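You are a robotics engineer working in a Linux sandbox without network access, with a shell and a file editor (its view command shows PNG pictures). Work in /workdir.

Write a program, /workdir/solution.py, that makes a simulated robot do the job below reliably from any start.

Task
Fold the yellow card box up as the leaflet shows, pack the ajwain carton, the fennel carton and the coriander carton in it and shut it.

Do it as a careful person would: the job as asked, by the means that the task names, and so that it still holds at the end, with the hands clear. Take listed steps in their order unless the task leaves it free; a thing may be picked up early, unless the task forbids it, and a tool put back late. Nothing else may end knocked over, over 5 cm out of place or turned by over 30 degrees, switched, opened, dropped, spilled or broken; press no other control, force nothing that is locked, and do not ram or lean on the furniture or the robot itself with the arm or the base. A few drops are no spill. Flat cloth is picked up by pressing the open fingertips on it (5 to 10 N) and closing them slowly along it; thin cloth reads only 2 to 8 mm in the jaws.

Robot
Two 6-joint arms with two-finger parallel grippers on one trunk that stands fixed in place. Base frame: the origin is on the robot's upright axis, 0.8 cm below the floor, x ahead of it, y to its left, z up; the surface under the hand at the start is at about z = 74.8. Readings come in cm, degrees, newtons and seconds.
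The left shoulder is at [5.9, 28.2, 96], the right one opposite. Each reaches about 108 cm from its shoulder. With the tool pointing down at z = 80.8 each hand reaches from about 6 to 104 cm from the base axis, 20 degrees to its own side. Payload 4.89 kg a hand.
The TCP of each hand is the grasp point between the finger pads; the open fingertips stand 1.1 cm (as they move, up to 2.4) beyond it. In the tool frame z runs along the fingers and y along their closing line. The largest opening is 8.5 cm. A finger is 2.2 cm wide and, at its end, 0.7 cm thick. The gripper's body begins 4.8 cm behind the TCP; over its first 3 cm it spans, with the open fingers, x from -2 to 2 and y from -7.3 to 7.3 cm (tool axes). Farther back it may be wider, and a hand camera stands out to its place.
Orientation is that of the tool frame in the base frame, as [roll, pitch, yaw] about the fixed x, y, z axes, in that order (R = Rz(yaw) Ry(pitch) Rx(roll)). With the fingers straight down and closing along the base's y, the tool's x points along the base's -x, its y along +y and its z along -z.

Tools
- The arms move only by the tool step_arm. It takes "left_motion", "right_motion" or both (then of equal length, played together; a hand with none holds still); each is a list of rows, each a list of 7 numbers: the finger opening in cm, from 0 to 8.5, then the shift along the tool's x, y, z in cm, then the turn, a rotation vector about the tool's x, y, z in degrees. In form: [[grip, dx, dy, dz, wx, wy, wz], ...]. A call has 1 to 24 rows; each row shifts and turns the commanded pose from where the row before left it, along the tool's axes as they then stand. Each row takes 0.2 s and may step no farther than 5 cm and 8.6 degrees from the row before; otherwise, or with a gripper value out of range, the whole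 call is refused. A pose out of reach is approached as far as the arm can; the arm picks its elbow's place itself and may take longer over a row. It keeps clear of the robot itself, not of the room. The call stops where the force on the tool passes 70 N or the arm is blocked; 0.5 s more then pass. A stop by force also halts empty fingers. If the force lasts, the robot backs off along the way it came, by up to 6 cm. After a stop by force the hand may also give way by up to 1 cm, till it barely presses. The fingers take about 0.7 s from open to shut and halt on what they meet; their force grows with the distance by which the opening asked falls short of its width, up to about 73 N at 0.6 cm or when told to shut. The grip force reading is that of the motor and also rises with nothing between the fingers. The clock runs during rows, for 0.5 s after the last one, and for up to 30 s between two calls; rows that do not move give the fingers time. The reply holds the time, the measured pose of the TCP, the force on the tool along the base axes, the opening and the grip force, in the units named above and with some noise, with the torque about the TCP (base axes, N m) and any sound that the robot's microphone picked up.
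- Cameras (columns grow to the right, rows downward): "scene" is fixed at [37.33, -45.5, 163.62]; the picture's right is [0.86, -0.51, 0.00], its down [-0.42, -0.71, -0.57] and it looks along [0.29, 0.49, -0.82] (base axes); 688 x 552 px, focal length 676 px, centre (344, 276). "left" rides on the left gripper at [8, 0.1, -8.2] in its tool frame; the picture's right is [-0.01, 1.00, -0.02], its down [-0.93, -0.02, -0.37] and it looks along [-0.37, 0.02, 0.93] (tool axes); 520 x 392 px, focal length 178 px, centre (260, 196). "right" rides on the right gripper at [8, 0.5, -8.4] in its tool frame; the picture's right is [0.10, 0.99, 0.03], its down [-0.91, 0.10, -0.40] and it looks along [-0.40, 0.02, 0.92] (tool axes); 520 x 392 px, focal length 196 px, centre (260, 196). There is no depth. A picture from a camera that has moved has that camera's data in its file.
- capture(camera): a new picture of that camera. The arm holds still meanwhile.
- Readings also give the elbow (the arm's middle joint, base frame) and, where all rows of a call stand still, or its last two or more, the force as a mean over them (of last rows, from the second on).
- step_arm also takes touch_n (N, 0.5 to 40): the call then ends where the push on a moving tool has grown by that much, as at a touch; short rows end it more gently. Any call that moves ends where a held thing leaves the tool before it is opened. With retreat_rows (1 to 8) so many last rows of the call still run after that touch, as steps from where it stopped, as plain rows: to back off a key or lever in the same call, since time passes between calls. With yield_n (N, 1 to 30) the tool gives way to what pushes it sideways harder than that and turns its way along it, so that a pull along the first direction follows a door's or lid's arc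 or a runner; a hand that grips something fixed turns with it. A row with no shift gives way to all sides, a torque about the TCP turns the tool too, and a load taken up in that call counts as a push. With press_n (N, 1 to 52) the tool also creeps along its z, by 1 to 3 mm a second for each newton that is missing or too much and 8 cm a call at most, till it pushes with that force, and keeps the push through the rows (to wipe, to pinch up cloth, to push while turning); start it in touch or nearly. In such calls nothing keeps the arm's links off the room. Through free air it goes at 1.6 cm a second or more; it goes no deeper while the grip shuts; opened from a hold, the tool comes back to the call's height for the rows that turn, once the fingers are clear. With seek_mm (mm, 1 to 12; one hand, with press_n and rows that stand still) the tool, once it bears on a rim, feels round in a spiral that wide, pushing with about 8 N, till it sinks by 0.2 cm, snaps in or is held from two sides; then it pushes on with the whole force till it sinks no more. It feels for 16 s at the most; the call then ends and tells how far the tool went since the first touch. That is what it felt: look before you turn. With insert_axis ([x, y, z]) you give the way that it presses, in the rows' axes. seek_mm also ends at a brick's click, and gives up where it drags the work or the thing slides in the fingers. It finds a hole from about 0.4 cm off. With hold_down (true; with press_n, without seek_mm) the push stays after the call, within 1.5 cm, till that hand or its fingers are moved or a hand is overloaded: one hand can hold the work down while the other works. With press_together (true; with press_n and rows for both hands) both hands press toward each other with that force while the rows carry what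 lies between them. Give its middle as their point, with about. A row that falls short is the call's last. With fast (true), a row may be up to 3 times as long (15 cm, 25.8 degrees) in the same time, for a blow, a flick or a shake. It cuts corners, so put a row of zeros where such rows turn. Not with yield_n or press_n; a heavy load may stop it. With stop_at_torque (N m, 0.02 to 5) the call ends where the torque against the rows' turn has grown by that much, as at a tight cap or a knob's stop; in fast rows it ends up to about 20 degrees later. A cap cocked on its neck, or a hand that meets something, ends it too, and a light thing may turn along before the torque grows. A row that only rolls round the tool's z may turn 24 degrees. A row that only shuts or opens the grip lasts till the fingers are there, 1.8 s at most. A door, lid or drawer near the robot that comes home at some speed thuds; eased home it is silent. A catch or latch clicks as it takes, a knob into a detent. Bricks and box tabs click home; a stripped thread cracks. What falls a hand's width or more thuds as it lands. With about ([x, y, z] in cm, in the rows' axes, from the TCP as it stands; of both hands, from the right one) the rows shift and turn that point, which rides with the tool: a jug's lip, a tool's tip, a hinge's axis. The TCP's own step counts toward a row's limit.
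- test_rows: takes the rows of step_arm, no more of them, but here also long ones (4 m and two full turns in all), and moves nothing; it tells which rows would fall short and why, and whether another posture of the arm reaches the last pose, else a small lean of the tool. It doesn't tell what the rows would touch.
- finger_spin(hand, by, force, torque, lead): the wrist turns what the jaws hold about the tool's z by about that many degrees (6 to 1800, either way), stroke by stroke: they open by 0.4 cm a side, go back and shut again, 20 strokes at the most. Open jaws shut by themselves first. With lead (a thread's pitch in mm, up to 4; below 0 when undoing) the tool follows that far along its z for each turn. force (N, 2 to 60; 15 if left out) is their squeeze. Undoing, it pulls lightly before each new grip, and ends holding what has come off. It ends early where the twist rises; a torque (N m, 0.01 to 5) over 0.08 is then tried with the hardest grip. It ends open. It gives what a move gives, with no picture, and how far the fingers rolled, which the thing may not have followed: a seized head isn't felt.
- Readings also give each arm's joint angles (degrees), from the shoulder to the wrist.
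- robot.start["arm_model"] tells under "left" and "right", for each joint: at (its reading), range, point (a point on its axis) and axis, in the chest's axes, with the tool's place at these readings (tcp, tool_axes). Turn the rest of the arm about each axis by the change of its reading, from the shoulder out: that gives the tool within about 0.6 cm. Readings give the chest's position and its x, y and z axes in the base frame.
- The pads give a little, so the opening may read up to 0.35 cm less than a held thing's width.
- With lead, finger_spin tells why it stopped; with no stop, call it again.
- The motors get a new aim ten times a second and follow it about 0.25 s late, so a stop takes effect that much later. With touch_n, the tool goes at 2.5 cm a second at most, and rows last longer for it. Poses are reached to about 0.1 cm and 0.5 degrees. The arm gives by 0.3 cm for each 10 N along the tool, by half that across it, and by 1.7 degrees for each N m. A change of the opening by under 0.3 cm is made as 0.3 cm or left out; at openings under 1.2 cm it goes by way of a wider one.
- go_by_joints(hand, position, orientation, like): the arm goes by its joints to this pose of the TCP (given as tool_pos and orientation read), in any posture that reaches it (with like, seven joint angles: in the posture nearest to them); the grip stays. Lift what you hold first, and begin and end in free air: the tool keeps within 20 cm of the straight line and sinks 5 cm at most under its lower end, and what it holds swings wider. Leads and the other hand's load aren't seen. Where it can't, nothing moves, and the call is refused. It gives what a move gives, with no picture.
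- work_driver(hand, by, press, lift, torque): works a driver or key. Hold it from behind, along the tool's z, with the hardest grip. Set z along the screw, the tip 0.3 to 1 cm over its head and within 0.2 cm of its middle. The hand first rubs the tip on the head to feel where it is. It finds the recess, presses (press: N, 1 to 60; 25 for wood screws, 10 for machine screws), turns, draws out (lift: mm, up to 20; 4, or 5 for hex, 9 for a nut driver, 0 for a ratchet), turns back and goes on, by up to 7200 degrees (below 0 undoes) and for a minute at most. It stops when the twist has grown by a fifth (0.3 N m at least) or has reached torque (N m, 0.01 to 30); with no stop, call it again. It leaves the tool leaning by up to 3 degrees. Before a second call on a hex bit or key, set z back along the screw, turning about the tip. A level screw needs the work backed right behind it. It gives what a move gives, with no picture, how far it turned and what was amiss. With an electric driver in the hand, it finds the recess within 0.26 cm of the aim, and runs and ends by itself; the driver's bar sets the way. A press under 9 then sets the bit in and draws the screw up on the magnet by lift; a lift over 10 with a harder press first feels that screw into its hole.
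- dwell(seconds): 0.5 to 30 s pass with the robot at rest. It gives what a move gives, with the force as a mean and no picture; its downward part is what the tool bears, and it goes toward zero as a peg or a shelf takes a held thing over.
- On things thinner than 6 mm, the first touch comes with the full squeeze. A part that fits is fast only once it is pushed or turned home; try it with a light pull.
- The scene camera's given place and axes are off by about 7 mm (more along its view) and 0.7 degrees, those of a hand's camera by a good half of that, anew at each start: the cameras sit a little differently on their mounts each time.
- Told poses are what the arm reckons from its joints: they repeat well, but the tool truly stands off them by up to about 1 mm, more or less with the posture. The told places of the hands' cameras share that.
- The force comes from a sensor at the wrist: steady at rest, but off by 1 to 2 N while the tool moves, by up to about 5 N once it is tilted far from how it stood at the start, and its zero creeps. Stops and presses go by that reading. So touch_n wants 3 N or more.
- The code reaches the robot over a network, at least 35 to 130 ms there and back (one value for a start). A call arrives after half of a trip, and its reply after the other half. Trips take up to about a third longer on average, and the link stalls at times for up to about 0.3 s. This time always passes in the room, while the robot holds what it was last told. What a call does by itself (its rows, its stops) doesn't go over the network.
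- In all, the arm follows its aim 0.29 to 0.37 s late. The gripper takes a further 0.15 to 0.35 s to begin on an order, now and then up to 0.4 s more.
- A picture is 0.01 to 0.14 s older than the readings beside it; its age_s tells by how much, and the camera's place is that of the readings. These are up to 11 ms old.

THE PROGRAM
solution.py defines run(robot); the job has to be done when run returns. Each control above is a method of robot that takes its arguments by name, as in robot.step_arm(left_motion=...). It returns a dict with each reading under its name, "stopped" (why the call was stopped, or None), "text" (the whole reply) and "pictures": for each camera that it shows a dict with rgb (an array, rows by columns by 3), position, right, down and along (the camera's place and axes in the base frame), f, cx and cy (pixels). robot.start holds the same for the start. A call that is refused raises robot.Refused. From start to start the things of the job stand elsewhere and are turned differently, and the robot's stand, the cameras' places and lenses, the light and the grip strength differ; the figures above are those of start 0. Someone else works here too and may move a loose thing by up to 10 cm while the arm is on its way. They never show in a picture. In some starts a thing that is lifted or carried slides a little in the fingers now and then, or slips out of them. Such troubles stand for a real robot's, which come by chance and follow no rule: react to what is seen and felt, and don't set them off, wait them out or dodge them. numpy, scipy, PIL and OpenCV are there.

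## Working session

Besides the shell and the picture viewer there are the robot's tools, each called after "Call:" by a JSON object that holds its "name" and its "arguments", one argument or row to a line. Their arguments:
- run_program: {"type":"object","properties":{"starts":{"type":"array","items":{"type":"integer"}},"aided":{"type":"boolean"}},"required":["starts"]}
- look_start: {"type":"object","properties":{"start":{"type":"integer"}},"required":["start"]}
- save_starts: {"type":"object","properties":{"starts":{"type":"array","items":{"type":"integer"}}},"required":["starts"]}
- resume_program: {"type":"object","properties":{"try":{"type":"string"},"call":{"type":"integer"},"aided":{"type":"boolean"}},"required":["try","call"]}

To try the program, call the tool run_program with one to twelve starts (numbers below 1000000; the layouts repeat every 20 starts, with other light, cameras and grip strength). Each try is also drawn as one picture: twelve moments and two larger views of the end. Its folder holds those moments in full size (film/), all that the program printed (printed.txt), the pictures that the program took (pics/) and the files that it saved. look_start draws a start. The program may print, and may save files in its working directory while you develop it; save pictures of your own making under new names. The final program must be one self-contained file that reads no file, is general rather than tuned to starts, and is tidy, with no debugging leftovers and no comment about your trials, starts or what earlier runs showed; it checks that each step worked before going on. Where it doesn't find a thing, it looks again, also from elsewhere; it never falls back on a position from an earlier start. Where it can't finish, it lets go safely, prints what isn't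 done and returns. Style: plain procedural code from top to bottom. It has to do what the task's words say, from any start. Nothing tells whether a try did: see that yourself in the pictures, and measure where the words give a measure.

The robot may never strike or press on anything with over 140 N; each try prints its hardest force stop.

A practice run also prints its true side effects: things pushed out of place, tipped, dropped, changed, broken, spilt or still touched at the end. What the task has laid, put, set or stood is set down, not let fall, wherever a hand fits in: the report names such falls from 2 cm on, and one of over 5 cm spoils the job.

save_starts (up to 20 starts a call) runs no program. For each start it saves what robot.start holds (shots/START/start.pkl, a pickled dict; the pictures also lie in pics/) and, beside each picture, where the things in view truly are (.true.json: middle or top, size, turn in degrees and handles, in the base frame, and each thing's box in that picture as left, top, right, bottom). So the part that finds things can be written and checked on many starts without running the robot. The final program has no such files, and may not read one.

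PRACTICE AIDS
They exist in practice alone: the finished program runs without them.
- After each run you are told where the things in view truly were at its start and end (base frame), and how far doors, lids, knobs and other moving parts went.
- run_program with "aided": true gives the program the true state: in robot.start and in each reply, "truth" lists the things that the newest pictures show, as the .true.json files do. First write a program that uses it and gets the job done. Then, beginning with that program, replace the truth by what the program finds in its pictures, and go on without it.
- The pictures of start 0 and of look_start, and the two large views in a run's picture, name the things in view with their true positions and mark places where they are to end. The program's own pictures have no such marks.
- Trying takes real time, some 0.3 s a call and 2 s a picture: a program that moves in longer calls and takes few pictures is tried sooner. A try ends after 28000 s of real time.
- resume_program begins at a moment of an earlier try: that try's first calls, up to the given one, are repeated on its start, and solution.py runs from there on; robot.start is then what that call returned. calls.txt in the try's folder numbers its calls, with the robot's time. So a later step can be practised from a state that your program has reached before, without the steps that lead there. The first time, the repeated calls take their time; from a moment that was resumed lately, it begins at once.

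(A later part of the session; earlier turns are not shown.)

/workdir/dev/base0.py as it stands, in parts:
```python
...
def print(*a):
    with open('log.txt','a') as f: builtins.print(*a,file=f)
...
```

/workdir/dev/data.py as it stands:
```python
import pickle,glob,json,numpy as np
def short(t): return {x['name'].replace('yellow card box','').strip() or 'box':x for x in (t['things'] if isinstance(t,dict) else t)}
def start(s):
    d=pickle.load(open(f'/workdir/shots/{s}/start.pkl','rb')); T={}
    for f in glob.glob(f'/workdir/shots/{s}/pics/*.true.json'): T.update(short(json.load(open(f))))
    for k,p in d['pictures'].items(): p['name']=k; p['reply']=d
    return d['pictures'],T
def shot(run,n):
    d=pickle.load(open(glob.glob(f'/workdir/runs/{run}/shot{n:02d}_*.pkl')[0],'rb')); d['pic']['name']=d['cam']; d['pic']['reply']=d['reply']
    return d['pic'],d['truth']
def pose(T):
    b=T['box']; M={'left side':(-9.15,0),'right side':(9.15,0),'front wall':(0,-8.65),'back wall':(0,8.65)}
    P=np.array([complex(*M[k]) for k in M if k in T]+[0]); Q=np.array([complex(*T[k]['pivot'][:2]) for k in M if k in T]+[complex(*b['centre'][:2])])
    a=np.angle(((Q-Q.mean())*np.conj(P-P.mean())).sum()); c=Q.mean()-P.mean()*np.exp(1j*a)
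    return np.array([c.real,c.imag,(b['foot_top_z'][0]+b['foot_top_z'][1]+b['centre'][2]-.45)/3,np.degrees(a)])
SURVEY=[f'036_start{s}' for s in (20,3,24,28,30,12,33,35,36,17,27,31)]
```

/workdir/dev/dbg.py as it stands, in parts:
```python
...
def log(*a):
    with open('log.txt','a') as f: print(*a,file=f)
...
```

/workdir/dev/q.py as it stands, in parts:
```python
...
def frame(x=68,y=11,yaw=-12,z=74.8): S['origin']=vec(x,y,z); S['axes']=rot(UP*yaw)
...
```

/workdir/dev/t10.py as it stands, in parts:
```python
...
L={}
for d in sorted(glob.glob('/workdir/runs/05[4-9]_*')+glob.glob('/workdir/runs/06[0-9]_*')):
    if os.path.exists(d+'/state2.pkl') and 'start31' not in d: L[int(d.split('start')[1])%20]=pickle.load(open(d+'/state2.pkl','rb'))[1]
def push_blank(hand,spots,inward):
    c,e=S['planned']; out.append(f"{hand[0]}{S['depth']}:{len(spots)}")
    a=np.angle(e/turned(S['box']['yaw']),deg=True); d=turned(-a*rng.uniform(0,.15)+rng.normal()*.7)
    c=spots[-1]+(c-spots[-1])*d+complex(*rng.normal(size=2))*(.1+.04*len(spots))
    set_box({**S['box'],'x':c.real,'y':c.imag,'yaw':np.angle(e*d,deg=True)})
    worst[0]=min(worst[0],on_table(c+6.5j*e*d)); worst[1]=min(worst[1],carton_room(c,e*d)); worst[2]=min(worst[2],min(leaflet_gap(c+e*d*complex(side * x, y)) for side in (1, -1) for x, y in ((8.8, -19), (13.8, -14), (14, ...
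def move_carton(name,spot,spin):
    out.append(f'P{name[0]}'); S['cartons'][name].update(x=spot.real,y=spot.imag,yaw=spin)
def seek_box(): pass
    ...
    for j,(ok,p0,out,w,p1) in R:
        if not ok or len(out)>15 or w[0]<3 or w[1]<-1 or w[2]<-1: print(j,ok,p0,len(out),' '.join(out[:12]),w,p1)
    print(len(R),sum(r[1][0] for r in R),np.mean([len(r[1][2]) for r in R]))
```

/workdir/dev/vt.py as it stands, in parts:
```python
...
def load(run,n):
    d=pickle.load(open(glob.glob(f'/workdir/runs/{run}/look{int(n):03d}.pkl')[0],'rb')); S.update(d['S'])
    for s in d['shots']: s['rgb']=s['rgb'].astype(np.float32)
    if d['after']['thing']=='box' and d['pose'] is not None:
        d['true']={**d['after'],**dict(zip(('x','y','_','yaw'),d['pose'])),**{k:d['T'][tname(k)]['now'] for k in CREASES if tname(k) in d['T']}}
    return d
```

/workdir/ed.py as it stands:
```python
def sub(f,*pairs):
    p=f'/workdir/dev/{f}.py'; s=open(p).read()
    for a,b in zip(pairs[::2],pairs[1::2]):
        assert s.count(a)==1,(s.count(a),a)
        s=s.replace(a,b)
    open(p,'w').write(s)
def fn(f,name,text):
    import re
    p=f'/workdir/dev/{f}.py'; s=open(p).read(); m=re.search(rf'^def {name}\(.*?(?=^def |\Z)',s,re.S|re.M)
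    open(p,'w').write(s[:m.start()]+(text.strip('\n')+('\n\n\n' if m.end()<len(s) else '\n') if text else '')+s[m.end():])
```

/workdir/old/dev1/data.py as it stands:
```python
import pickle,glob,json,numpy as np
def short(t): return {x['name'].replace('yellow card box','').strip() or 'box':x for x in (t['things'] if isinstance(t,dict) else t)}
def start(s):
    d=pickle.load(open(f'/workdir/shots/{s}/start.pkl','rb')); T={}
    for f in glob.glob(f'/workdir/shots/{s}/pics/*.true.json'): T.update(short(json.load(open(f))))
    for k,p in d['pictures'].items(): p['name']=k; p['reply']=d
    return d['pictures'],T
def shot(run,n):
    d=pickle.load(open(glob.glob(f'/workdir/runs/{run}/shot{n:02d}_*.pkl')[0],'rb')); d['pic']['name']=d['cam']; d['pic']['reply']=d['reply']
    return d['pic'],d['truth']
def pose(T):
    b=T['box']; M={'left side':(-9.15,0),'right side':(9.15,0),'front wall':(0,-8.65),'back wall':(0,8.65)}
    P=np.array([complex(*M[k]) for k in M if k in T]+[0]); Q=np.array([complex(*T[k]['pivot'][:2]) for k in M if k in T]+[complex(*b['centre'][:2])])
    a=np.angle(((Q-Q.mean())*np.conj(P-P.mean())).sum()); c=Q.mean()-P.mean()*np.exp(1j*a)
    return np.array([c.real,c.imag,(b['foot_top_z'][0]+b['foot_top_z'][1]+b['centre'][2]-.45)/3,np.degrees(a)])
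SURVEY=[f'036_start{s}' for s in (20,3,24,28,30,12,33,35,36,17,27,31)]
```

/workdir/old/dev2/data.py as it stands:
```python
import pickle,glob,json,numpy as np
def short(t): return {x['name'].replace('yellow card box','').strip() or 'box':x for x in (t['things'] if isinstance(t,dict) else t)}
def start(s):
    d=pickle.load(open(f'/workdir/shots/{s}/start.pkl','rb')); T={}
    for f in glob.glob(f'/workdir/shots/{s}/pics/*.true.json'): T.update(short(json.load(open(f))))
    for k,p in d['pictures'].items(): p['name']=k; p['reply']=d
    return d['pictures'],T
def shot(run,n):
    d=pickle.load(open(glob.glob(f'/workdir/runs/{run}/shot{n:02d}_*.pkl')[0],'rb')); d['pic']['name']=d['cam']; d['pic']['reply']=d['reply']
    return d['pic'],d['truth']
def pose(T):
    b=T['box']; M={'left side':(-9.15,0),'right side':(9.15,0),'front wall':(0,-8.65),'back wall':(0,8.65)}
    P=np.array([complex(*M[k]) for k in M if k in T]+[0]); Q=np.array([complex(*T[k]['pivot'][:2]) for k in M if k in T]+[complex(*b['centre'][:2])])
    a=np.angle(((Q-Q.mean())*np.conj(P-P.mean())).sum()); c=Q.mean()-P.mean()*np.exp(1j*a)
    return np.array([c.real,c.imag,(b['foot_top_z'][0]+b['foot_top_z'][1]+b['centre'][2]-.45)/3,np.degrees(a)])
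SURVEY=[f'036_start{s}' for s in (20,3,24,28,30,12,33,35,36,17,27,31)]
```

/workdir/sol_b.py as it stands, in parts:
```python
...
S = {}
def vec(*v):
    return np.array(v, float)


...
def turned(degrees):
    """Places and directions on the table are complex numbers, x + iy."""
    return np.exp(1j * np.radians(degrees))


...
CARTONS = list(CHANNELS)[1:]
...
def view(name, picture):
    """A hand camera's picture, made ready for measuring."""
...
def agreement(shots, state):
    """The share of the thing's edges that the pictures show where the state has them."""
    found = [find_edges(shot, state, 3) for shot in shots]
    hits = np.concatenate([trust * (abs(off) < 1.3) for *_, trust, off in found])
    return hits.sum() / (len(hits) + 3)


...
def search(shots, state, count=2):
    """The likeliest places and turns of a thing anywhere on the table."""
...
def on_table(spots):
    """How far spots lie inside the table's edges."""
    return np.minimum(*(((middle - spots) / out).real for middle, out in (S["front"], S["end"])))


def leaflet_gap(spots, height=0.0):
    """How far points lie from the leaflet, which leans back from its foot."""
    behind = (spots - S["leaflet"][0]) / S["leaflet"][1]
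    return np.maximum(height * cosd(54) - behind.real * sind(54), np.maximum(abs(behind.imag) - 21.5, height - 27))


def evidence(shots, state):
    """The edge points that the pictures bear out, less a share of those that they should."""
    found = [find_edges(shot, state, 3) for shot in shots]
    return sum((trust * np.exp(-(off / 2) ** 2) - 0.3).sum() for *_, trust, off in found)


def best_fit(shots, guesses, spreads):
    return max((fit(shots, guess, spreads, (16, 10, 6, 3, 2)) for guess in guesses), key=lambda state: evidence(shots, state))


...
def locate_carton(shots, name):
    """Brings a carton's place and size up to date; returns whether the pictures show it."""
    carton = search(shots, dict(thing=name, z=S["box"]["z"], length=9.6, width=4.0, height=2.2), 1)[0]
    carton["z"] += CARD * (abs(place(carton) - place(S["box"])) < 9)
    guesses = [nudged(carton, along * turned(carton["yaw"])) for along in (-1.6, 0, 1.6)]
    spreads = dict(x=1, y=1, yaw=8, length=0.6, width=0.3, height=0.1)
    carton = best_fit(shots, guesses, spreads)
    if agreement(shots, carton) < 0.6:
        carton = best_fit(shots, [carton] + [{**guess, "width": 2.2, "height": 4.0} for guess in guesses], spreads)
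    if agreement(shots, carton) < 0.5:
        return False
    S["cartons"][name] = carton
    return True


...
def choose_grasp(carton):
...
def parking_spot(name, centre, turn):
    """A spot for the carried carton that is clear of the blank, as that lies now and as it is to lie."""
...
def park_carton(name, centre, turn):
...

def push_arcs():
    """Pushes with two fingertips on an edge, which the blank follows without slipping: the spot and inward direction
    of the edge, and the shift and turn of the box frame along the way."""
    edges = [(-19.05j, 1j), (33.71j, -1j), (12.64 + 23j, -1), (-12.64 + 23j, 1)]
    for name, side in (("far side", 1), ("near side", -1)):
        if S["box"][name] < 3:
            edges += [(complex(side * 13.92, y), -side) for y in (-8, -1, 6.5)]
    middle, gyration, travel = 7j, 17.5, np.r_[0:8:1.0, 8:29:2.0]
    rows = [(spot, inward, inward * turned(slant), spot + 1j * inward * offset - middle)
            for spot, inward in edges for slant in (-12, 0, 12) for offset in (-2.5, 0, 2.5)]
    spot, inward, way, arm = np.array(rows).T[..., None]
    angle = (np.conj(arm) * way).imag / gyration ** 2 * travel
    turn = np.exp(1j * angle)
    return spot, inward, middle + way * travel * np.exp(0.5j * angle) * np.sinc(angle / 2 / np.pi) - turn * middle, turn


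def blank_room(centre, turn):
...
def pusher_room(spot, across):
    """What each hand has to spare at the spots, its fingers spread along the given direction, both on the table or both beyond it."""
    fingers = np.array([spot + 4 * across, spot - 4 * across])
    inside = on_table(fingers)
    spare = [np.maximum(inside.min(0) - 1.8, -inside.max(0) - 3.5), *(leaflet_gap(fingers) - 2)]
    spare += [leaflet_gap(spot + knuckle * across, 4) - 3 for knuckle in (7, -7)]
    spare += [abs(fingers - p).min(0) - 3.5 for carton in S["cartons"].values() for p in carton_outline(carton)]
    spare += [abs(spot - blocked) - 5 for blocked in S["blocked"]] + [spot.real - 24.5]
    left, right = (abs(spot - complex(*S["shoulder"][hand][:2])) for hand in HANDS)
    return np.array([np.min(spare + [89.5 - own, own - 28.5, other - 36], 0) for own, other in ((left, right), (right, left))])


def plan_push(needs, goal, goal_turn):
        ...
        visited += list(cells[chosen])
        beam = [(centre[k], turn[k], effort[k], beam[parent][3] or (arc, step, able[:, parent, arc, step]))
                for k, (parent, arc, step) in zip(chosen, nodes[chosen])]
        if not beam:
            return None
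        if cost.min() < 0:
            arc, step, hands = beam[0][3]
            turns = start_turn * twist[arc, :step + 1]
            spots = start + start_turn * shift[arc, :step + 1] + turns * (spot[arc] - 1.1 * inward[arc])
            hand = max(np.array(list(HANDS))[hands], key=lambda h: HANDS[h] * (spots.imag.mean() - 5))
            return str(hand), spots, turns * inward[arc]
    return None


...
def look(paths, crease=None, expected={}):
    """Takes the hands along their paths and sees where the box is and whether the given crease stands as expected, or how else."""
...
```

```bash
cd /workdir && for s in 149 148 151; do echo == $s; grep -v "^TEXT" runs/076_start$s/log.txt | cut -c1-170; done
```

```text
== 149
== 1 find the things t=0.0
7 look1 box a0.91 at 74.0,10.8,-10 err -0.2 -0.0 0.2 -0.1
18 look2 ajwain a0.83 at 58.3,-15.3,-170 w4.21 err -0.1 0.1 0 w4.2 tilt0
18 look3 fennel a0.83 at 83.7,-26.9,-15 w4.11 err -0.1 0.0 0 w4.2 tilt0
18 look4 coriander a0.82 at 66.7,-30.2,-118 w4.29 err -0.1 0.2 1 w4.2 tilt0
20 look5 box a0.94 at 74.0,10.8,-10 err -0.2 0.0 0.0 0.0
== 2 bring the blank within reach t=20.5
  room -1.1 3.2 (70+12j) -10
NOPLAN
== 148
== 1 find the things t=0.0
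7 look1 box a0.94 at 57.8,18.3,58 err 0.2 0.0 0.2 0.3
17 look2 ajwain a0.86 at 72.7,-4.0,-52 w4.08 err 0.3 0.1 0 w3.7 tilt0
17 look3 fennel a0.87 at 56.2,-20.0,-97 w3.91 err 0.3 0.1 -0 w3.7 tilt0
17 look4 coriander a0.81 at 58.8,-6.1,-119 w4.00 err 0.2 0.2 1 w3.7 tilt0
19 look5 box a0.92 at 57.8,18.3,58 err 0.1 -0.0 0.0 0.2
== 2 bring the blank within reach t=19.4
  room -20.2 3.0 (57+23j) 12
24 look6 box a0.91 at 57.6,18.3,59 err -0.0 -0.0 0.0 0.5
27 down 8.5 l -15.57 -1.08 0.00 g7.0 F0,0,1  | 0.0 -0.0 -0.5
34 pushed l 12.57 3.20 0.01 g7.0 F-2,-1,4  | 25.3 11.3 32.9
  planned (60.1+45.7j) 92 5 left
40 look7 box a0.87 at 61.0,45.7,92 err -0.1 -0.0 0.0 0.3
  room -37.0 3.2 (55+29j) -2
45 look8 box a0.90 at 61.2,45.8,92 err 0.2 -0.0 0.0 0.3
48 down 37.1 l 15.75 -7.71 -0.02 g7.0 F-0,-1,1  | 0.0 0.2 -0.3
59 pushed l -30.60 0.48 0.00 g7.0 F1,-2,3  | -24.8 18.2 -65.8
  planned (45.9+20.7j) 10 4 left
64 look9 box a0.94 at 44.0,20.3,26 err 0.1 0.0 0.0 0.1
  room -10.8 3.0 (56+24j) 12
69 look10 box a0.80 at 43.9,20.4,26 err -0.0 0.0 0.0 0.2
72 down -11.7 l -15.62 6.37 -0.97 g7.0 F0,0,1  | -0.0 -0.0 -0.2
75 pushed l -6.97 9.52 -0.95 g7.0 F0,0,0  | 7.2 1.2 -5.7
  planned (49.7+24.5j) 19 5 left
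80 look11 box a0.93 at 49.9,24.7,21 err 0.1 -0.0 0.0 0.3
  room -2.6 3.0 (56+24j) 12
85 look12 box a0.85 at 49.9,24.8,21 err 0.1 0.1 0.0 0.3
88 down 5.8 l -0.04 35.36 -0.02 g7.0 F1,-0,1  | -0.1 -0.1 -0.3
90 pushed l 1.56 32.72 -0.03 g7.0 F-1,2,4  | -0.2 -2.1 -2.2
  planned (50.6+22.8j) 18 4 left
95 look13 box a0.81 at 50.5,22.7,19 err 0.1 -0.0 0.0 0.5
  room -2.5 3.0 (56+24j) 12
100 look14 box a0.86 at 50.5,22.7,19 err 0.0 -0.1 0.0 0.3
103 down 14.9 l 0.14 -20.76 -0.01 g7.0 F0,0,2  | -0.0 0.1 -0.3
105 pushed l -3.34 -16.10 -0.02 g7.0 F1,-2,3  | -1.3 4.0 -5.3
  planned (47.9+26.1j) 13 4 left
110 look15 box a0.88 at 48.1,26.0,13 err 0.1 -0.0 0.0 0.1
  room -4.4 3.0 (56+24j) 12
116 look16 box a0.79 at 48.1,26.1,13 err 0.1 0.1 0.0 -0.1
119 down 8.8 l -0.13 35.37 0.02 g7.0 F-0,-0,1  | -0.1 -0.1 0.1
121 pushed l 5.77 27.39 -0.01 g7.0 F-1,2,4  | -1.4 -6.7 -10.4
  planned (49.2+19.2j) 3 3 left
127 look17 box a0.87 at 48.3,19.3,3 err 0.1 0.0 0.0 0.5
  room -5.3 3.1 (56+24j) 4
132 look18 box a0.82 at 48.3,19.2,3 err 0.0 -0.1 0.0 0.2
136 down 6.5 l 0.26 -20.73 -0.02 g7.0 F0,0,1  | -0.0 0.1 -0.2
141 pushed l 8.03 2.42 0.01 g7.0 F-1,-2,4  | 1.1 21.3 14.7
  planned (50.7+41.4j) 16 2 left
146 look19 box a0.89 at 48.2,40.4,18 err -0.0 -0.1 0.0 0.3
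  room -5.6 3.2 (55+29j) -2
152 look20 box a0.86 at 48.4,40.7,18 err 0.2 0.2 0.0 0.4
155 down 8.8 l -0.17 35.30 0.00 g7.0 F-0,-0,1  | -0.2 -0.1 -0.4
160 pushed l 6.95 16.35 -0.01 g7.0 F-1,2,4  | -1.1 -17.6 -10.7
  planned (54.5+23.8j) 8 2 left
165 look21 box a0.89 at 52.9,23.6,8 err 0.1 -0.0 0.0 0.5
  room -0.1 3.0 (56+24j) 8
171 look22 box a0.84 at 52.9,23.6,8 err 0.1 -0.0 0.0 0.2
174 down 13.4 l 0.21 -20.81 -0.01 g7.0 F0,-0,1  | -0.1 0.0 -0.2
177 pushed l 5.06 -8.07 -0.01 g7.0 F-1,-2,4  | 0.6 11.5 9.0
  planned (53.8+35.7j) 15 2 left
183 look23 box a0.90 at 51.9,35.0,17 err -0.0 -0.0 0.0 0.3
  room -3.1 3.2 (55+29j) -2
188 look24 box a0.88 at 52.0,35.1,17 err 0.1 0.1 0.0 -0.0
191 down 12.0 l -0.33 35.38 -0.01 g7.0 F0,0,0  | -0.1 -0.0 0.0
194 pushed l 4.87 22.76 0.01 g7.0 F-1,2,4  | -0.0 -11.7 -6.3
  planned (56.3+24j) 10 1 left
200 look25 box a0.88 at 55.5,23.8,11 err 0.1 -0.0 0.0 0.5
  room 2.5 3.0 (56+24j) 10
212 look26 box a0.84 at 55.5,24.0,11 err 0.1 0.1 0.0 -0.1
212 look27 box a0.94 at 55.5,23.8,11 err 0.1 0.0 0.0 -0.2
== done t=212.3
('ajw', array([ 11.5, -30.5,   1.2]), 0) ('fen', array([ -7.6, -43.3,   1.2]), 0) ('cor', array([ -2.4, -30.2,   1.2]), 0)

== 151
== 1 find the things t=0.0
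7 look1 box a0.94 at 60.4,13.0,-176 err -0.1 -0.0 -0.2 0.1
17 look2 ajwain a0.86 at 77.5,-26.2,-154 w4.08 err 0.2 0.1 0 w3.8 tilt0
17 look3 fennel a0.81 at 56.9,-31.0,-112 w3.98 err 0.1 0.1 -0 w3.8 tilt0
17 look4 coriander a0.89 at 41.3,-34.0,-66 w3.85 err 0.0 0.1 0 w3.8 tilt0
19 look5 box a0.93 at 60.5,13.0,-176 err -0.0 -0.0 0.0 0.1
== 2 bring the blank within reach t=18.8
  room -79.2 3.1 (60.5+13j) -8
23 look6 box a0.92 at 60.5,13.0,-177 err 0.0 -0.0 0.0 0.0
26 down 35.6 l -15.76 -8.06 -0.00 g7.0 F1,0,1  | -0.0 -0.0 -0.0
32 pushed l 11.67 -12.36 0.01 g7.0 F-2,-1,4  | 18.0 4.1 35.6
  planned (42.7+8.5j) -137 6 left
37 look7 box a0.88 at 42.8,7.8,-141 err 0.0 -0.0 0.0 -0.1
  room -61.4 3.0 (55.5+7j) -12
42 look8 box a0.90 at 42.8,7.8,-141 err 0.0 -0.0 0.0 -0.1
45 down 15.0 l -15.69 -1.01 0.01 g7.0 F0,-0,1  | 0.0 -0.0 0.1
46 pushed l -9.91 -2.75 0.01 g7.1 F-3,-1,7  | 4.8 0.4 7.9
  planned (39.2+4.4j) -133 4 left
52 look9 box a0.92 at 39.3,4.4,-133 err 0.1 0.0 0.0 0.2
  room -57.4 3.0 (55+4j) -12
57 look10 box a0.85 at 39.3,4.4,-133 err 0.0 -0.0 0.0 -0.2
60 down 12.8 l 14.20 23.06 0.01 g7.0 F-0,-0,1  | -0.0 -0.0 0.2
71 pushed l -34.56 7.40 0.01 g7.0 F0,2,3  | -7.9 -9.3 82.9
  planned (43.1+15.5j) -40 3 left
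78 look11 box a0.88 at 38.0,16.4,-50 err 0.0 -0.0 0.0 -0.1
  room -16.2 3.0 (56.5+14j) -12
83 look12 box a0.89 at 37.9,16.5,-50 err -0.0 0.1 0.0 -0.1
86 down -8.1 l -15.59 6.42 -0.96 g7.0 F0,-0,0  | 0.1 -0.0 0.1
88 pushed l -10.91 4.57 -0.99 g7.0 F-1,0,-0  | 4.6 -0.3 5.6
  planned (40.3+12.5j) -46 4 left
93 look13 box a0.92 at 40.7,12.7,-45 err 0.1 -0.1 0.0 -0.0
  room -13.4 3.0 (56+11j) -12
98 look14 box a0.92 at 40.6,12.7,-45 err 0.0 0.0 0.0 0.0
102 down -10.2 r 0.06 -20.83 -1.04 g7.0 F0,0,0  | 0.0 -0.0 -0.0
103 pushed r 1.79 -18.15 -1.05 g7.0 F-1,0,0  | 0.5 1.9 2.8
  planned (42.6+13.6j) -42 3 right
108 look15 box a0.92 at 42.4,13.7,-42 err 0.1 -0.1 0.0 0.2
  room -12.0 3.0 (56+11j) -12
113 look16 box a0.80 at 42.2,13.8,-42 err -0.1 -0.0 0.0 0.3
116 down -13.7 l -15.58 -7.76 -1.07 g7.0 F0,-0,-0  | 0.1 0.1 -0.3
119 pushed l -3.20 -11.00 -1.18 g7.0 F-0,0,0  | 8.7 1.4 17.1
  planned (49.5+9.3j) -22 2 left
125 look17 box a0.90 at 49.7,9.0,-24 err 0.0 0.0 0.0 0.2
  room -3.2 3.0 (55.5+7j) -12
129 look18 box a0.91 at 49.7,9.1,-24 err -0.0 0.1 0.0 0.1
132 down 5.9 r 0.08 -20.90 0.05 g7.0 F0,1,1  | 0.0 -0.0 -0.1
136 pushed r 9.97 -4.50 0.04 g7.0 F-0,-3,4  | 0.8 13.3 22.8
  planned (58.3+20.9j) -4 1 right
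142 look19 box a0.93 at 55.9,20.9,-1 err -0.0 0.0 0.0 0.1
  room 1.6 3.2 (57.5+21j) -2
156 look20 box a0.87 at 55.8,20.9,-2 err -0.1 0.0 0.0 0.0
156 look21 box a0.93 at 55.9,20.9,-1 err 0.0 0.0 0.0 0.2
== done t=155.5
('ajw', array([ 22.5, -46.6,   1.2]), 0) ('fen', array([  2.2, -51.9,   1.2]), 0) ('cor', array([-13.3, -55.3,   1.2]), 0)
```

```bash
cd /workdir && grep capture runs/075_start149/calls.txt | head -24 | tr '\n' ';'; ls runs/075_start149/pics/*.png | head -30 | xargs -n1 basename | tr '\n' ' '
```

```text
3 3.1 s capture;4 3.2 s capture;7 7.3 s capture;8 7.5 s capture;13 20.3 s capture;14 20.4 s capture;17 25.4 s capture;18 25.6 s capture;25 35.9 s capture;26 36.1 s capture;29 40.5 s capture;32 44.0 s capture;47 67.2 s capture;51 72.7 s capture;55 78.6 s capture;57 80.1 s capture;60 83.0 s capture;64 88.4 s capture;67 92.8 s capture;71 98.0 s capture;74 102.2 s capture;77 105.8 s capture;80 111.2 s capture;83 115.8 s capture;000_left.png 000_right.png 000_scene.png 003_left.png 004_right.png 008_left.png 009_right.png 016_left.png 017_right.png 021_left.png 022_right.png 031_left.png 032_right.png 035_right.png 039_right.png 058_right.png 063_right.png 068_right.png 070_right.png 074_right.png 079_right.png 082_right.png 087_right.png 091_right.png 094_right.png 098_right.png 101_right.png 105_right.png 110_right.png 114_right.png 
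```

```bash
cd /workdir && python -c "
import cv2,numpy as np
ims=[cv2.imread(f'runs/075_start149/pics/{n}_right.png') for n in ('035','058','063','068','074','079')]
cv2.imwrite('v/a.png',np.vstack([np.hstack(ims[:3]),np.hstack(ims[3:])]))"
```

```text
(no output)
```

View /workdir/v/a.png

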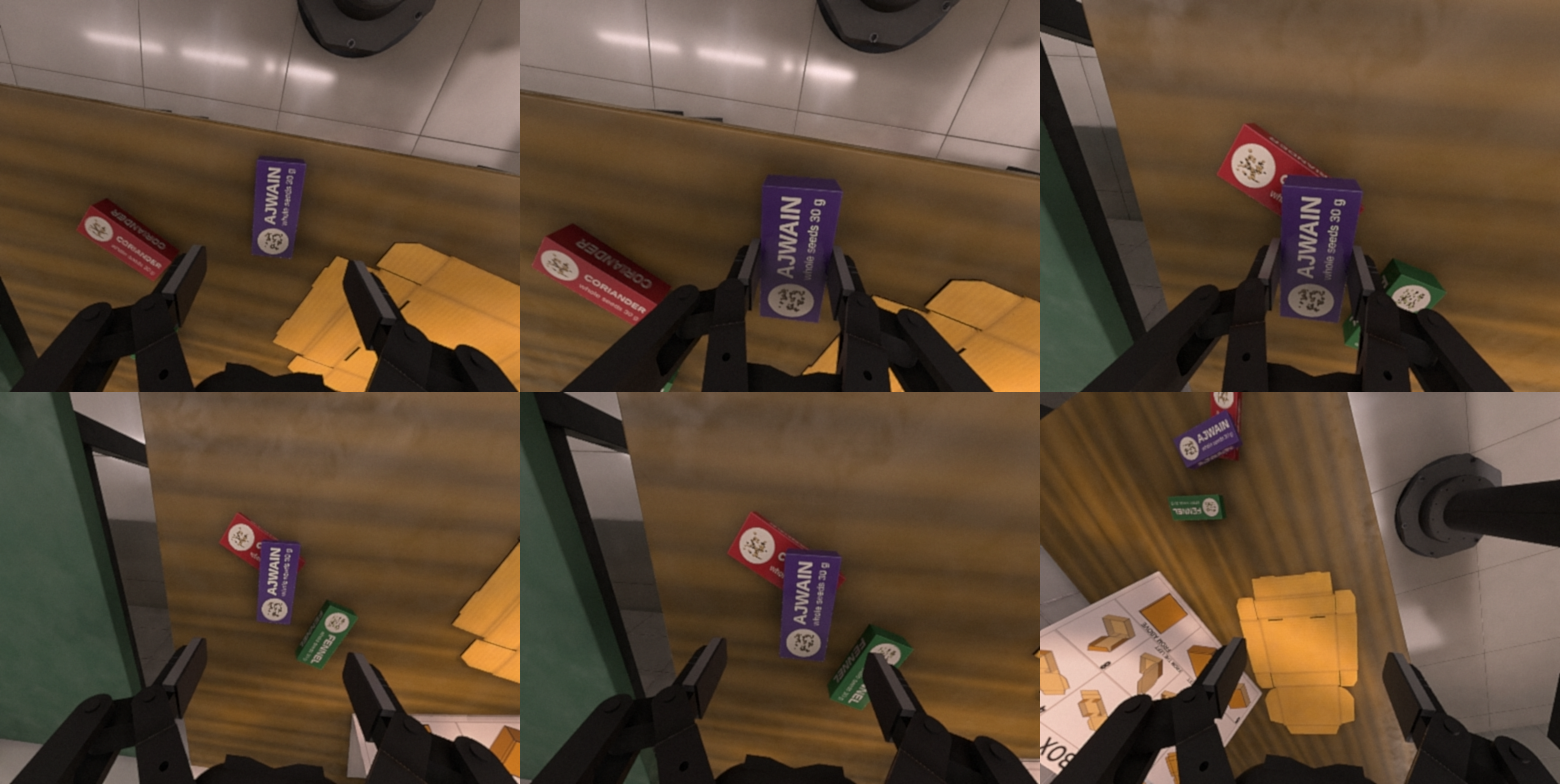

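```bash
cd /workdir && cat > dev/t11.py <<'EOF'
import glob,re,numpy as np,pickle
T=lambda a:np.exp(1j*np.radians(a))
out=[]
for f in sorted(glob.glob('/workdir/runs/0[5-7]*/log.txt')):
    L=[l for l in open(f) if not l.startswith(('TEXT','LAG'))]
    for i,l in enumerate(L):
        m=re.match(r'\s+planned \(?([-\d.+j]+)\)? (-?\d+)',l)
        if not m or i+1>=len(L): continue
        try:
            a=re.search(r'box a\S+ at (\S+) err (\S+) (\S+) \S+ (\S+)',L[i-3]); b=re.search(r'box a\S+ at (\S+)',L[i+1])
            d=re.search(r'down (\S+) [lr] (\S+) (\S+) (\S+)',L[i-2]); p=re.search(r'pushed [lr] (\S+) (\S+) (\S+).*\| (\S+) (\S+) (\S+)',L[i-1])
            x,y,w=map(float,a.group(1).split(',')); 
            pl=(complex(m.group(1))-complex(x,y))/T(w); pa=(float(m.group(2))-w+180)%360-180
            out.append((f.split('/')[3],float(d.group(1)),complex(float(d.group(2)),float(d.group(3))),float(d.group(4)),complex(float(p.group(1)),float(p.group(2))),float(p.group(3)),pl,pa,complex(float(p.group(4)),float(p.group(5))),float(p.group(6))))
        except Exception as e: pass
pickle.dump(out,open('/workdir/dev/pushes.pkl','wb')); print(len(out))
z=np.array([(o[3],o[5]) for o in out if o[1]>0]); print('z',z.mean(0),z.std(0),z.min(0),z.max(0))
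z=np.array([(o[3],o[5]) for o in out if o[1]<0]); print('zoff',z.mean(0),z.std(0),z.min(0),z.max(0))
edges=[(-19.05j,1j),(33.71j,-1j),(12.64+23j,-1),(-12.64+23j,1)]+[(complex(s*13.92,y),-s) for s in(1,-1) for y in(-8,-1,6.5)]
G={}
for o in out:
    sp,inw=min(edges,key=lambda e:abs(e[0]-o[2])); best=None
    for sl in(-12,0,12):
        for off in(-2.5,0,2.5):
            way=inw*T(sl); arm=sp+1j*inw*off-7j
            for tr in np.r_[1:8,8:29:2]:
                an=(np.conj(arm)*way).imag/17.5**2*tr; tu=np.exp(1j*an); sh=7j+way*tr*np.exp(.5j*an)*np.sinc(an/2/np.pi)-tu*7j
                e=abs(sh-o[6])+abs(np.degrees(an)-o[7])/4+abs(sh+tu*(sp-1.1*inw)-o[4])
                if best is None or e<best[0]: best=(e,sl,off,tr,sh,tu,an)
    e,sl,off,tr,sh,tu,an=best
    if e>2 or tr<6: continue
    at=(o[4]-o[8])/T(o[9]); slip=((at-sp)/inw).imag
    mir=-1 if sp.real<0 else 1
    G.setdefault((abs(sp.real),sp.imag,sl*mir,off*mir),[]).append((tr,np.degrees(an)*mir,(o[9]-np.degrees(an))*mir,slip*mir))
for k in sorted(G):
    v=np.array(G[k]); print(k,len(v),'len %.0f turn/cm %.2f  err/cm %.2f+-%.2f slip/cm %.3f+-%.3f'%(v[:,0].mean(),(v[:,1]/v[:,0]).mean(),(v[:,2]/v[:,0]).mean(),(v[:,2]/v[:,0]).std(),(v[:,3]/v[:,0]).mean(),(v[:,3]/v[:,0]).std()))
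EOF
python dev/t11.py
```

```text
85
z [0.11082192 0.06123288] [0.52798338 0.32538679] [-0.03 -0.05] [3.33 2.25]
zoff [-0.70166667 -0.42333333] [0.67933587 1.34984155] [-1.07 -1.18] [0.82 2.63]
(0.0, -19.05, -12, -2.5) 5 len 10 turn/cm 1.47  err/cm -0.53+-0.76 slip/cm -0.415+-0.331
(0.0, -19.05, -12, 2.5) 4 len 16 turn/cm 0.56  err/cm 0.13+-0.04 slip/cm -0.098+-0.015
(0.0, -19.05, 0, -2.5) 1 len 10 turn/cm 0.47  err/cm -0.01+-0.00 slip/cm -0.000+-0.000
(0.0, -19.05, 0, 2.5) 1 len 8 turn/cm -0.47  err/cm -0.01+-0.00 slip/cm -0.027+-0.000
(0.0, -19.05, 12, 0) 1 len 12 turn/cm -1.01  err/cm -0.16+-0.00 slip/cm 0.108+-0.000
(0.0, -19.05, 12, 2.5) 3 len 7 turn/cm -1.47  err/cm 0.09+-0.04 slip/cm 0.152+-0.007
(0.0, 33.71, -12, -2.5) 2 len 8 turn/cm 1.50  err/cm -0.01+-0.00 slip/cm -0.125+-0.005
(0.0, 33.71, 0, 0) 2 len 21 turn/cm 0.00  err/cm 0.01+-0.01 slip/cm -0.009+-0.003
(0.0, 33.71, 0, 2.5) 1 len 6 turn/cm -0.47  err/cm 0.10+-0.00 slip/cm 0.027+-0.000
(0.0, 33.71, 12, -2.5) 5 len 14 turn/cm -0.58  err/cm 0.02+-0.02 slip/cm 0.103+-0.013
(0.0, 33.71, 12, 2.5) 4 len 8 turn/cm -1.50  err/cm 0.08+-0.06 slip/cm 0.136+-0.042
(12.64, 23.0, -12, -2.5) 5 len 15 turn/cm 3.88  err/cm -0.39+-0.17 slip/cm -0.203+-0.029
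(12.64, 23.0, 0, 0) 1 len 6 turn/cm 2.99  err/cm 0.02+-0.00 slip/cm -0.047+-0.000
(12.64, 23.0, 12, 2.5) 1 len 6 turn/cm 1.98  err/cm -1.28+-0.00 slip/cm -0.110+-0.000
(13.92, -8.0, 0, 2.5) 1 len 6 turn/cm -3.27  err/cm 0.42+-0.00 slip/cm 0.059+-0.000
(13.92, -8.0, 12, -2.5) 1 len 14 turn/cm -2.83  err/cm 0.29+-0.00 slip/cm 0.121+-0.000
(13.92, -8.0, 12, 0) 2 len 10 turn/cm -3.29  err/cm 0.41+-0.06 slip/cm 0.127+-0.027
(13.92, -8.0, 12, 2.5) 2 len 22 turn/cm -3.74  err/cm 0.74+-0.01 slip/cm 0.207+-0.000
(13.92, -1.0, -12, 2.5) 2 len 24 turn/cm -1.38  err/cm 0.01+-0.00 slip/cm -0.039+-0.007
(13.92, -1.0, 12, 2.5) 1 len 7 turn/cm -2.46  err/cm 0.09+-0.00 slip/cm 0.093+-0.000
(13.92, 6.5, -12, -2.5) 2 len 8 turn/cm 0.91  err/cm -0.18+-0.02 slip/cm -0.042+-0.004
(13.92, 6.5, 12, 2.5) 1 len 18 turn/cm -1.09  err/cm -0.05+-0.00 slip/cm 0.090+-0.000
```

```bash
cd /workdir && python - <<'EOF'
import pickle,numpy as np,glob,re
z={'l':[],'r':[]}
for f in sorted(glob.glob('/workdir/runs/0[6-7]*/log.txt')):
    for l in open(f):
        m=re.search(r'down (\S+) ([lr]) \S+ \S+ (\S+)',l)
        if m and float(m.group(1))>0: z[m.group(2)].append(float(m.group(3)))
for k in z: print(k,sorted(z[k]))
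from ed import *
fn('p','push_arcs','''
def push_arcs():
    """Pushes with two fingertips on an edge, along arcs that the blank follows: the edge's spot and inward direction,
    and along the way the spot that the fingers have slid to and the shift and turn of the box frame."""
    rows = [(spot, inward, slant, offset) for spot, inward in ((-19.05j, 1j), (33.71j, -1j))
            for slant, offset in ((-12, -2), (0, -2.5), (0, 0), (0, 2.5), (12, 2))]
    for name, side in (("far side", 1), ("near side", -1)):
        edge = [(12.64, 23)] + [(13.92, y) for y in (-7.5, -3, 2, 7) if S["box"][name] < 3]
        rows += [(complex(side * x, y), -side, 0, offset) for x, y in edge for offset in (-1.8, 0, 1.8)]
    middle, gyration, travel = 6.7j, 18, np.r_[0:8:1.0, 8:23:2.0]
    spot, inward, slant, offset = np.array(rows).T[..., None]
    way = inward * turned(slant.real)
    angle = (np.conj(spot + 1j * inward * offset - middle) * way).imag / gyration ** 2 * travel
    turn, slip = np.exp(1j * angle), 0.01j * slant * inward * travel
    return spot + slip, inward, middle + way * travel * np.exp(0.5j * angle) * np.sinc(angle / 2 / np.pi) - turn * (middle + slip), turn
''')
sub('p','''    inside = on_table(fingers)
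    spare = [np.maximum(inside.min(0) - 1.8, -inside.max(0) - 3.5), *(leaflet_gap(fingers) - 2)]
    spare += [leaflet_gap(spot + knuckle * across, 4) - 3 for knuckle in (7, -7)]
''','''    spare = [*(leaflet_gap(fingers) - 2)] + [leaflet_gap(spot + knuckle * across, 4) - 3 for knuckle in (7, -7)]
''','turns * (spot[arc] - 1.1 * inward[arc])','turns * (spot[arc, :step + 1] - 1.1 * inward[arc])',', its fingers spread along the given direction, both on the table or both beyond it.',', its fingers spread along the given direction.')
s=open('dev/t10.py').read()
s=s.replace("glob.glob('/workdir/runs/06[0-9]_*')","glob.glob('/workdir/runs/0[67][0-9]_*')").replace('''def move_carton(name,spot,spin):
''','''def park_carton(name,centre,turn):
    S['carrier']=choose_grasp(S['cartons'][name])[0]; spot=parking_spot(name,centre,turn); spin=np.angle(-S["front"][1], deg=True); S['carrier']=None
''').replace("d=turned(-a*rng.uniform(0,.15)+rng.normal()*.7)","d=turned(-a*rng.uniform(-.03,.13)+rng.normal()*.7)").replace("len(out)>15","len(out)>13")
s=s.replace("print(len(R),","print(np.bincount([len(r[1][2]) for r in R]),'parks',sum(o[0]=='P' for r in R for o in r[1][2]),len(R),")
open('dev/t10.py','w').write(s)
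EOF
time python dev/t10.py 0 4; time python dev/t10.py 0 12 8 11 4
```

```text
l [-0.03, -0.02, -0.02, -0.02, -0.02, -0.02, -0.01, -0.01, -0.01, -0.01, -0.01, -0.01, -0.01, -0.01, -0.01, -0.01, 0.0, -0.0, -0.0, -0.0, -0.0, -0.0, -0.0, 0.0, -0.0, 0.0, 0.0, -0.0, 0.01, 0.01, 0.01, 0.01, 0.01, 0.01, 0.01, 0.01, 0.01, 0.01, 0.02, 0.02, 0.02, 0.02, 0.02, 0.02, 0.02, 0.02, 0.02, 0.02, 0.02, 0.02, 0.02, 0.02, 0.02, 0.02, 0.03, 0.03, 0.03, 0.03, 0.04, 0.04, 0.04, 0.04, 0.04, 0.05, 0.06, 0.06, 1.0, 3.02, 3.33]
r [-0.02, -0.01, 0.04, 0.05]
[1, 2, 3, 4, 5, 6, 7, 8, 9, 10, 11, 12, 13, 14, 15, 16, 17, 18, 19]
[ 4  8 23 11 17  8  5] parks 73 76 76 2.960526315789474
[1, 2, 3, 4, 5, 6, 7, 8, 9, 10, 11, 12, 13, 14, 15, 16, 17, 18, 19]
[ 0  0  9 12  8  7] parks 1 36 36 3.361111111111111
real	0m13.391s
user	0m24.152s
sys	0m1.863s

real	0m8.236s
user	0m14.389s
sys	0m1.345s
```

```bash
cd /workdir && time python dev/t10.py 1 25
```

```text
[1, 2, 3, 4, 5, 6, 7, 8, 9, 10, 11, 12, 13, 14, 15, 16, 17, 18, 19]
(1, 9, 1) True [ 64.  15. 175.] 6 r5:11 l4:10 r3:14 l3:7 l2:13 l1:5 [ 5.8 11.8 -1.2] [66. 18. -5.]
(1, 19, 1) True [ 65.  19. 167.] 5 r5:12 l4:13 l3:15 l2:14 l2:7 [ 5.7 13.8 -1.4] [66. 19. -0.]
(6, 0, 1) True [ 66.  25. 169.] 8 r7:4 l7:16 r5:13 l4:12 l4:11 l3:5 r2:7 l1:8 [ 6.6 -1.1  1.4] [ 61.   9. -13.]
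(18, 14, 1) True [  76.   19. -179.] 6 l6:13 r4:12 l4:10 l3:15 l2:13 l1:5 [ 6.8 -1.4  4.4] [70. 12. -3.]
(19, 2, 1) False [ 86.  34. 146.] 32 Pa Pf Pc Pc Pc Pc Pc Pc Pc Pc Pc Pc [99 99 99] [ 86.  34. 146.]
[37 61 55 46 69 77 59 37 20  8  3  2  0  0  0  0  0  0  0  0  0  0  0  0  0  0  0  0  0  0  0  0  1] parks 479 475 474 3.997894736842105
real	2m7.487s
user	3m59.614s
sys	0m12.920s
```

```bash
cd /workdir && cat runs/075_start149/pics/063_right.json; cat > dev/t12.py <<'EOF'
exec(open('/workdir/dev/vt.py').read())
import json,warnings; warnings.simplefilter('ignore')
S.update(pickle.load(open('/workdir/runs/076_start149/state2.pkl','rb'))[1])
ref=pickle.load(open('/workdir/runs/076_start149/look005.pkl','rb')); r=ref['shots'][1]; p0,a0,_=ref['S']['pose']['right']
def shot(n,grip,carrier=None):
    j=json.load(open(f'/workdir/runs/075_start149/pics/{n:03d}_right.json')); j['rgb']=cv2.imread(f'/workdir/runs/075_start149/pics/{n:03d}_right.png')[:,:,::-1]
    A=np.column_stack([j['right'],j['down'],j['along']]); R=A@r['axes'].T; p=vec(*j['position'])+R@(p0-r['position'])
    S['reply']={'right_tool_pos':p,'right_orientation':Rotation.from_matrix(R@a0).as_euler('xyz',degrees=True),'right_opening':grip,'left_tool_pos':[55,50,106],'left_orientation':[180,0,180],'left_opening':8.5}
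    S['carrier']=carrier; return view('right',j)
def note(shots,b,c,l): print('   ',c['thing'],{k:round(float(c[k]),1) for k in('x','y','z','yaw','length','width','height')},'a%.2f e%.0f'%(agreement(shots,c),evidence(shots,c)))
if __name__=='__main__':
    print(S['box']['z'],{n:[round(c[k],2) for k in('length','width','height')] for n,c in S['cartons'].items()})
    for n,g,c in((35,8.5,None),(63,4.2,'right'),(68,8.5,None),(74,8.5,None),(79,8.5,None)):
        s=shot(n,g,c); print(n)
        for name in CARTONS: locate_carton([s],name)
EOF
python dev/t12.py; python - <<'EOF'
import pickle,glob,numpy as np,json
r=[]
for f in glob.glob('/workdir/shots/*/pics/*scene*.true.json'):
    t=json.load(open(f)); t=t['things'] if isinstance(t,dict) else t
    r+=[x['size'] for x in t if 'carton' in x['name']]
r=np.array(r); print(len(r),r.min(0),r.max(0))
EOF
```

```text
{"position": [67.93, -36.06, 88.4], "right": [-0.118, 0.9895, -0.0826], "down": [0.9182, 0.1405, 0.3703], "along": [0.3781, -0.0321, -0.9253], "f": 197.6, "cx": 260.0, "cy": 196.0, "age_s": 0.038}73.59640337150475 {'ajwain': [np.float64(9.89), np.float64(4.21), np.float64(2.21)], 'fennel': [np.float64(9.58), np.float64(4.11), np.float64(2.19)], 'coriander': [np.float64(9.92), np.float64(4.29), np.float64(2.21)]}
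35
    ajwain {'x': 58.3, 'y': -15.2, 'z': 73.6, 'yaw': -170.2, 'length': 9.8, 'width': 4.2, 'height': 2.2} a0.85 e30
    fennel {'x': 97.6, 'y': -49.8, 'z': 73.6, 'yaw': -12.0, 'length': 9.6, 'width': 2.2, 'height': 4.0} a0.02 e-5
    coriander {'x': 66.6, 'y': -30.2, 'z': 73.6, 'yaw': -118.3, 'length': 9.6, 'width': 3.9, 'height': 2.2} a0.93 e28
63
    ajwain {'x': 74.0, 'y': -41.0, 'z': 73.6, 'yaw': -27.4, 'length': 9.8, 'width': 4.0, 'height': 2.2} a0.23 e-3
    fennel {'x': 81.7, 'y': -28.4, 'z': 73.6, 'yaw': -42.9, 'length': 9.6, 'width': 4.0, 'height': 2.2} a0.31 e1
    coriander {'x': 69.0, 'y': -38.4, 'z': 73.6, 'yaw': -27.5, 'length': 9.6, 'width': 4.0, 'height': 2.2} a0.28 e-0
68
    ajwain {'x': 76.3, 'y': -35.9, 'z': 73.6, 'yaw': -176.3, 'length': 9.8, 'width': 2.2, 'height': 4.0} a0.52 e12
    fennel {'x': 83.7, 'y': -26.8, 'z': 73.6, 'yaw': -15.8, 'length': 9.7, 'width': 3.9, 'height': 2.2} a0.82 e28
    coriander {'x': 72.8, 'y': -37.1, 'z': 73.6, 'yaw': -117.5, 'length': 9.9, 'width': 4.2, 'height': 2.2} a0.44 e8
74
    ajwain {'x': 78.0, 'y': -35.0, 'z': 73.6, 'yaw': -175.9, 'length': 9.6, 'width': 4.0, 'height': 2.2} a0.47 e9
    fennel {'x': 83.7, 'y': -26.9, 'z': 73.6, 'yaw': -15.7, 'length': 9.7, 'width': 3.9, 'height': 2.2} a0.86 e25
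    coriander {'x': 72.8, 'y': -37.1, 'z': 73.6, 'yaw': -117.2, 'length': 9.8, 'width': 4.1, 'height': 2.2} a0.48 e11
79
    ajwain {'x': 76.0, 'y': -36.0, 'z': 73.6, 'yaw': -176.3, 'length': 9.4, 'width': 3.9, 'height': 2.2} a0.69 e18
    fennel {'x': 83.7, 'y': -26.8, 'z': 73.6, 'yaw': -15.0, 'length': 9.6, 'width': 4.1, 'height': 2.2} a0.89 e29
    coriander {'x': 72.8, 'y': -36.8, 'z': 73.6, 'yaw': -117.0, 'length': 9.7, 'width': 4.1, 'height': 2.2} a0.47 e7
120 [8.9 3.7 2. ] [10.3  4.3  2.4]
```

```bash
cd /workdir && python - <<'EOF'
from ed import *
sub('v','''        carton = best_fit(shots, [carton] + [{**guess, "width": 2.2, "height": 4.0} for guess in guesses], spreads)
''','''        on_edge, on_another = {"width": 2.2, "height": 4.0}, {"z": carton["z"] + 2.2}
        carton = best_fit(shots, [carton] + [{**guess, **lying} for lying in (on_edge, on_another) for guess in guesses], spreads)
''')
EOF
python dev/t12.py | grep -v fennel; cat > dev/t13.py <<'EOF'
import os; os.environ['OMP_NUM_THREADS']=os.environ['OPENBLAS_NUM_THREADS']='1'
exec(open('/workdir/dev/vt.py').read())
import warnings; warnings.simplefilter('ignore')
n=0
for f in sorted(glob.glob('/workdir/runs/0[67]*/log.txt')):
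    for l in open(f):
        m=re.match(r'\d+ look(\d+) (ajwain|fennel|coriander) a(\S+)',l)
        if m:
            n+=1
            if float(m.group(3))<.66:
                d=load(f.split('/')[3],m.group(1)); S.setdefault('carrier',None)
                ok=locate_carton(d['shots'],m.group(2)); c=S['cartons'].get(m.group(2))
                if ok: print(f.split('/')[3],l.strip()[:90],'->',round(c['z']-S['box']['z'],1),round(c['width'],1),round(agreement(d['shots'],c),2))
print(n)
EOF
python dev/t13.py
```

```text
35
    ajwain {'x': 58.3, 'y': -15.2, 'z': 73.6, 'yaw': -170.2, 'length': 9.8, 'width': 4.2, 'height': 2.2} a0.85 e30
    coriander {'x': 66.6, 'y': -30.2, 'z': 73.6, 'yaw': -118.3, 'length': 9.6, 'width': 3.9, 'height': 2.2} a0.93 e28
63
    ajwain {'x': 74.0, 'y': -41.0, 'z': 73.6, 'yaw': -27.4, 'length': 9.8, 'width': 4.0, 'height': 2.2} a0.23 e-3
    coriander {'x': 69.0, 'y': -38.4, 'z': 73.6, 'yaw': -27.5, 'length': 9.6, 'width': 4.0, 'height': 2.2} a0.28 e-0
68
    ajwain {'x': 75.9, 'y': -34.9, 'z': 75.8, 'yaw': -176.9, 'length': 9.8, 'width': 4.2, 'height': 2.2} a0.89 e29
    coriander {'x': 72.4, 'y': -36.8, 'z': 75.8, 'yaw': -117.8, 'length': 9.5, 'width': 4.0, 'height': 2.2} a0.46 e8
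74
    ajwain {'x': 75.9, 'y': -34.9, 'z': 75.8, 'yaw': -176.6, 'length': 9.7, 'width': 4.1, 'height': 2.2} a0.90 e30
    coriander {'x': 72.8, 'y': -37.1, 'z': 73.6, 'yaw': -117.2, 'length': 9.8, 'width': 4.1, 'height': 2.2} a0.48 e11
79
    ajwain {'x': 76.0, 'y': -36.0, 'z': 73.6, 'yaw': -176.3, 'length': 9.4, 'width': 3.9, 'height': 2.2} a0.69 e18
    coriander {'x': 72.1, 'y': -36.2, 'z': 75.8, 'yaw': -117.1, 'length': 9.7, 'width': 4.0, 'height': 2.2} a0.55 e9
060_start16 17 look2 ajwain a0.61 at 66.0,4.3,-169 w3.97 err 0.2 0.1 1 w3.8 tilt0 -> 0.0 4.0 0.61
060_start16 17 look4 coriander a0.61 at 76.6,0.6,-77 w3.97 err 0.1 0.0 2 w3.8 tilt0 -> 0.0 3.9 0.63
061_start47 17 look2 ajwain a0.60 at 50.1,-15.6,-168 w4.21 err 0.1 0.1 0 w4.3 tilt0 -> 0.0 4.2 0.56
061_start47 17 look4 coriander a0.65 at 64.9,-33.2,-177 w4.23 err 0.1 0.2 -0 w4.3 tilt0 -> 0.0 4.4 0.68
061_start47 403 look29 ajwain a0.55 at 50.1,-15.7,-168 w4.11 err 0.1 -0.0 -0 w4.3 tilt0 -> 2.2 3.9 0.69
061_start47 424 look30 ajwain a0.54 at 66.1,12.5,-90 w4.13 err -0.0 0.0 -0 w4.3 tilt0 -> 0.3 4.3 0.62
061_start47 494 look36 coriander a0.64 at 64.8,-33.3,-176 w4.34 err 0.0 0.1 1 w4.3 tilt0 -> 0.0 4.2 0.62
061_start47 546 look38 coriander a0.50 at 63.0,12.6,-89 w4.06 err 0.2 -0.2 1 w4.3 tilt0 -> 2.5 4.0 0.83
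061_start52 506 look34 coriander a0.60 at 66.6,11.4,-87 w4.01 err 0.3 -0.0 -1 w4.3 tilt30 -> 2.5 4.1 0.82
061_start54 17 look2 ajwain a0.65 at 79.9,-25.4,-37 w4.16 err 0.2 0.3 -0 w4.0 tilt0 -> 0.0 4.2 0.63
064_start109 73 look9 ajwain a0.57 at 76.3,-34.6,-177 w4.02 err 0.4 0.3 -2 w4.2 tilt15 -> 2.2 4.1 0.69
064_start109 484 look38 ajwain a0.57 at 76.3,-34.7,-177 w4.04 err 0.4 0.2 -2 w4.2 tilt15 -> 2.2 4.1 0.55
074_start122 52 look7 ajwain a0.65 at 71.5,-15.8,-121 w3.99 err -14.4 -2.4 -24 w4.1 tilt0 -> 0.0 4.0 0.65
074_start127 17 look2 ajwain a0.65 at 50.0,-15.6,-168 w4.22 err 0.0 0.1 0 w4.3 tilt0 -> 0.0 4.2 0.66
074_start131 90 look12 coriander a0.63 at 41.0,-33.7,-66 w3.90 err -0.3 0.4 -0 w3.8 tilt0 -> 0.0 3.9 0.65
074_start131 133 look16 ajwain a0.55 at 76.9,-26.2,-157 w4.02 err -0.4 0.1 -3 w3.8 tilt0 -> 2.2 4.0 0.56
074_start131 213 look30 ajwain a0.55 at 76.9,-26.2,-157 w4.04 err -0.4 0.1 -3 w3.8 tilt0 -> 0.0 4.1 0.56
074_start131 253 look37 ajwain a0.56 at 76.9,-26.3,-156 w4.07 err -0.4 0.0 -2 w3.8 tilt0 -> 2.2 4.0 0.58
074_start131 326 look51 ajwain a0.51 at 76.9,-26.3,-159 w4.00 err -0.4 -0.0 -5 w3.8 tilt0 -> 2.2 4.0 0.59
074_start131 365 look58 ajwain a0.51 at 76.7,-26.3,-158 w4.02 err -0.6 0.0 -4 w3.8 tilt0 -> 0.0 4.0 0.57
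074_start132 17 look4 coriander a0.65 at 62.0,-19.6,-143 w4.27 err 0.2 0.1 -1 w4.3 tilt0 -> 0.0 4.3 0.67
074_start132 435 look32 ajwain a0.65 at 50.8,-30.4,-144 w4.20 err 0.0 -0.1 -0 w4.3 tilt0 -> 0.0 4.2 0.66
074_start134 17 look2 ajwain a0.65 at 79.8,-25.3,-38 w4.07 err 0.1 0.4 -1 w4.0 tilt0 -> 0.0 4.0 0.68
074_start135 18 look3 fennel a0.62 at 73.7,-10.9,-6 w4.16 err 0.1 -0.0 -0 w3.9 tilt0 -> 0.0 4.1 0.61
074_start136 63 look10 fennel a0.61 at 74.0,-16.5,-8 w2.20 err -0.6 -0.5 -2 w3.8 tilt0 -> 0.0 2.2 0.61
512
```

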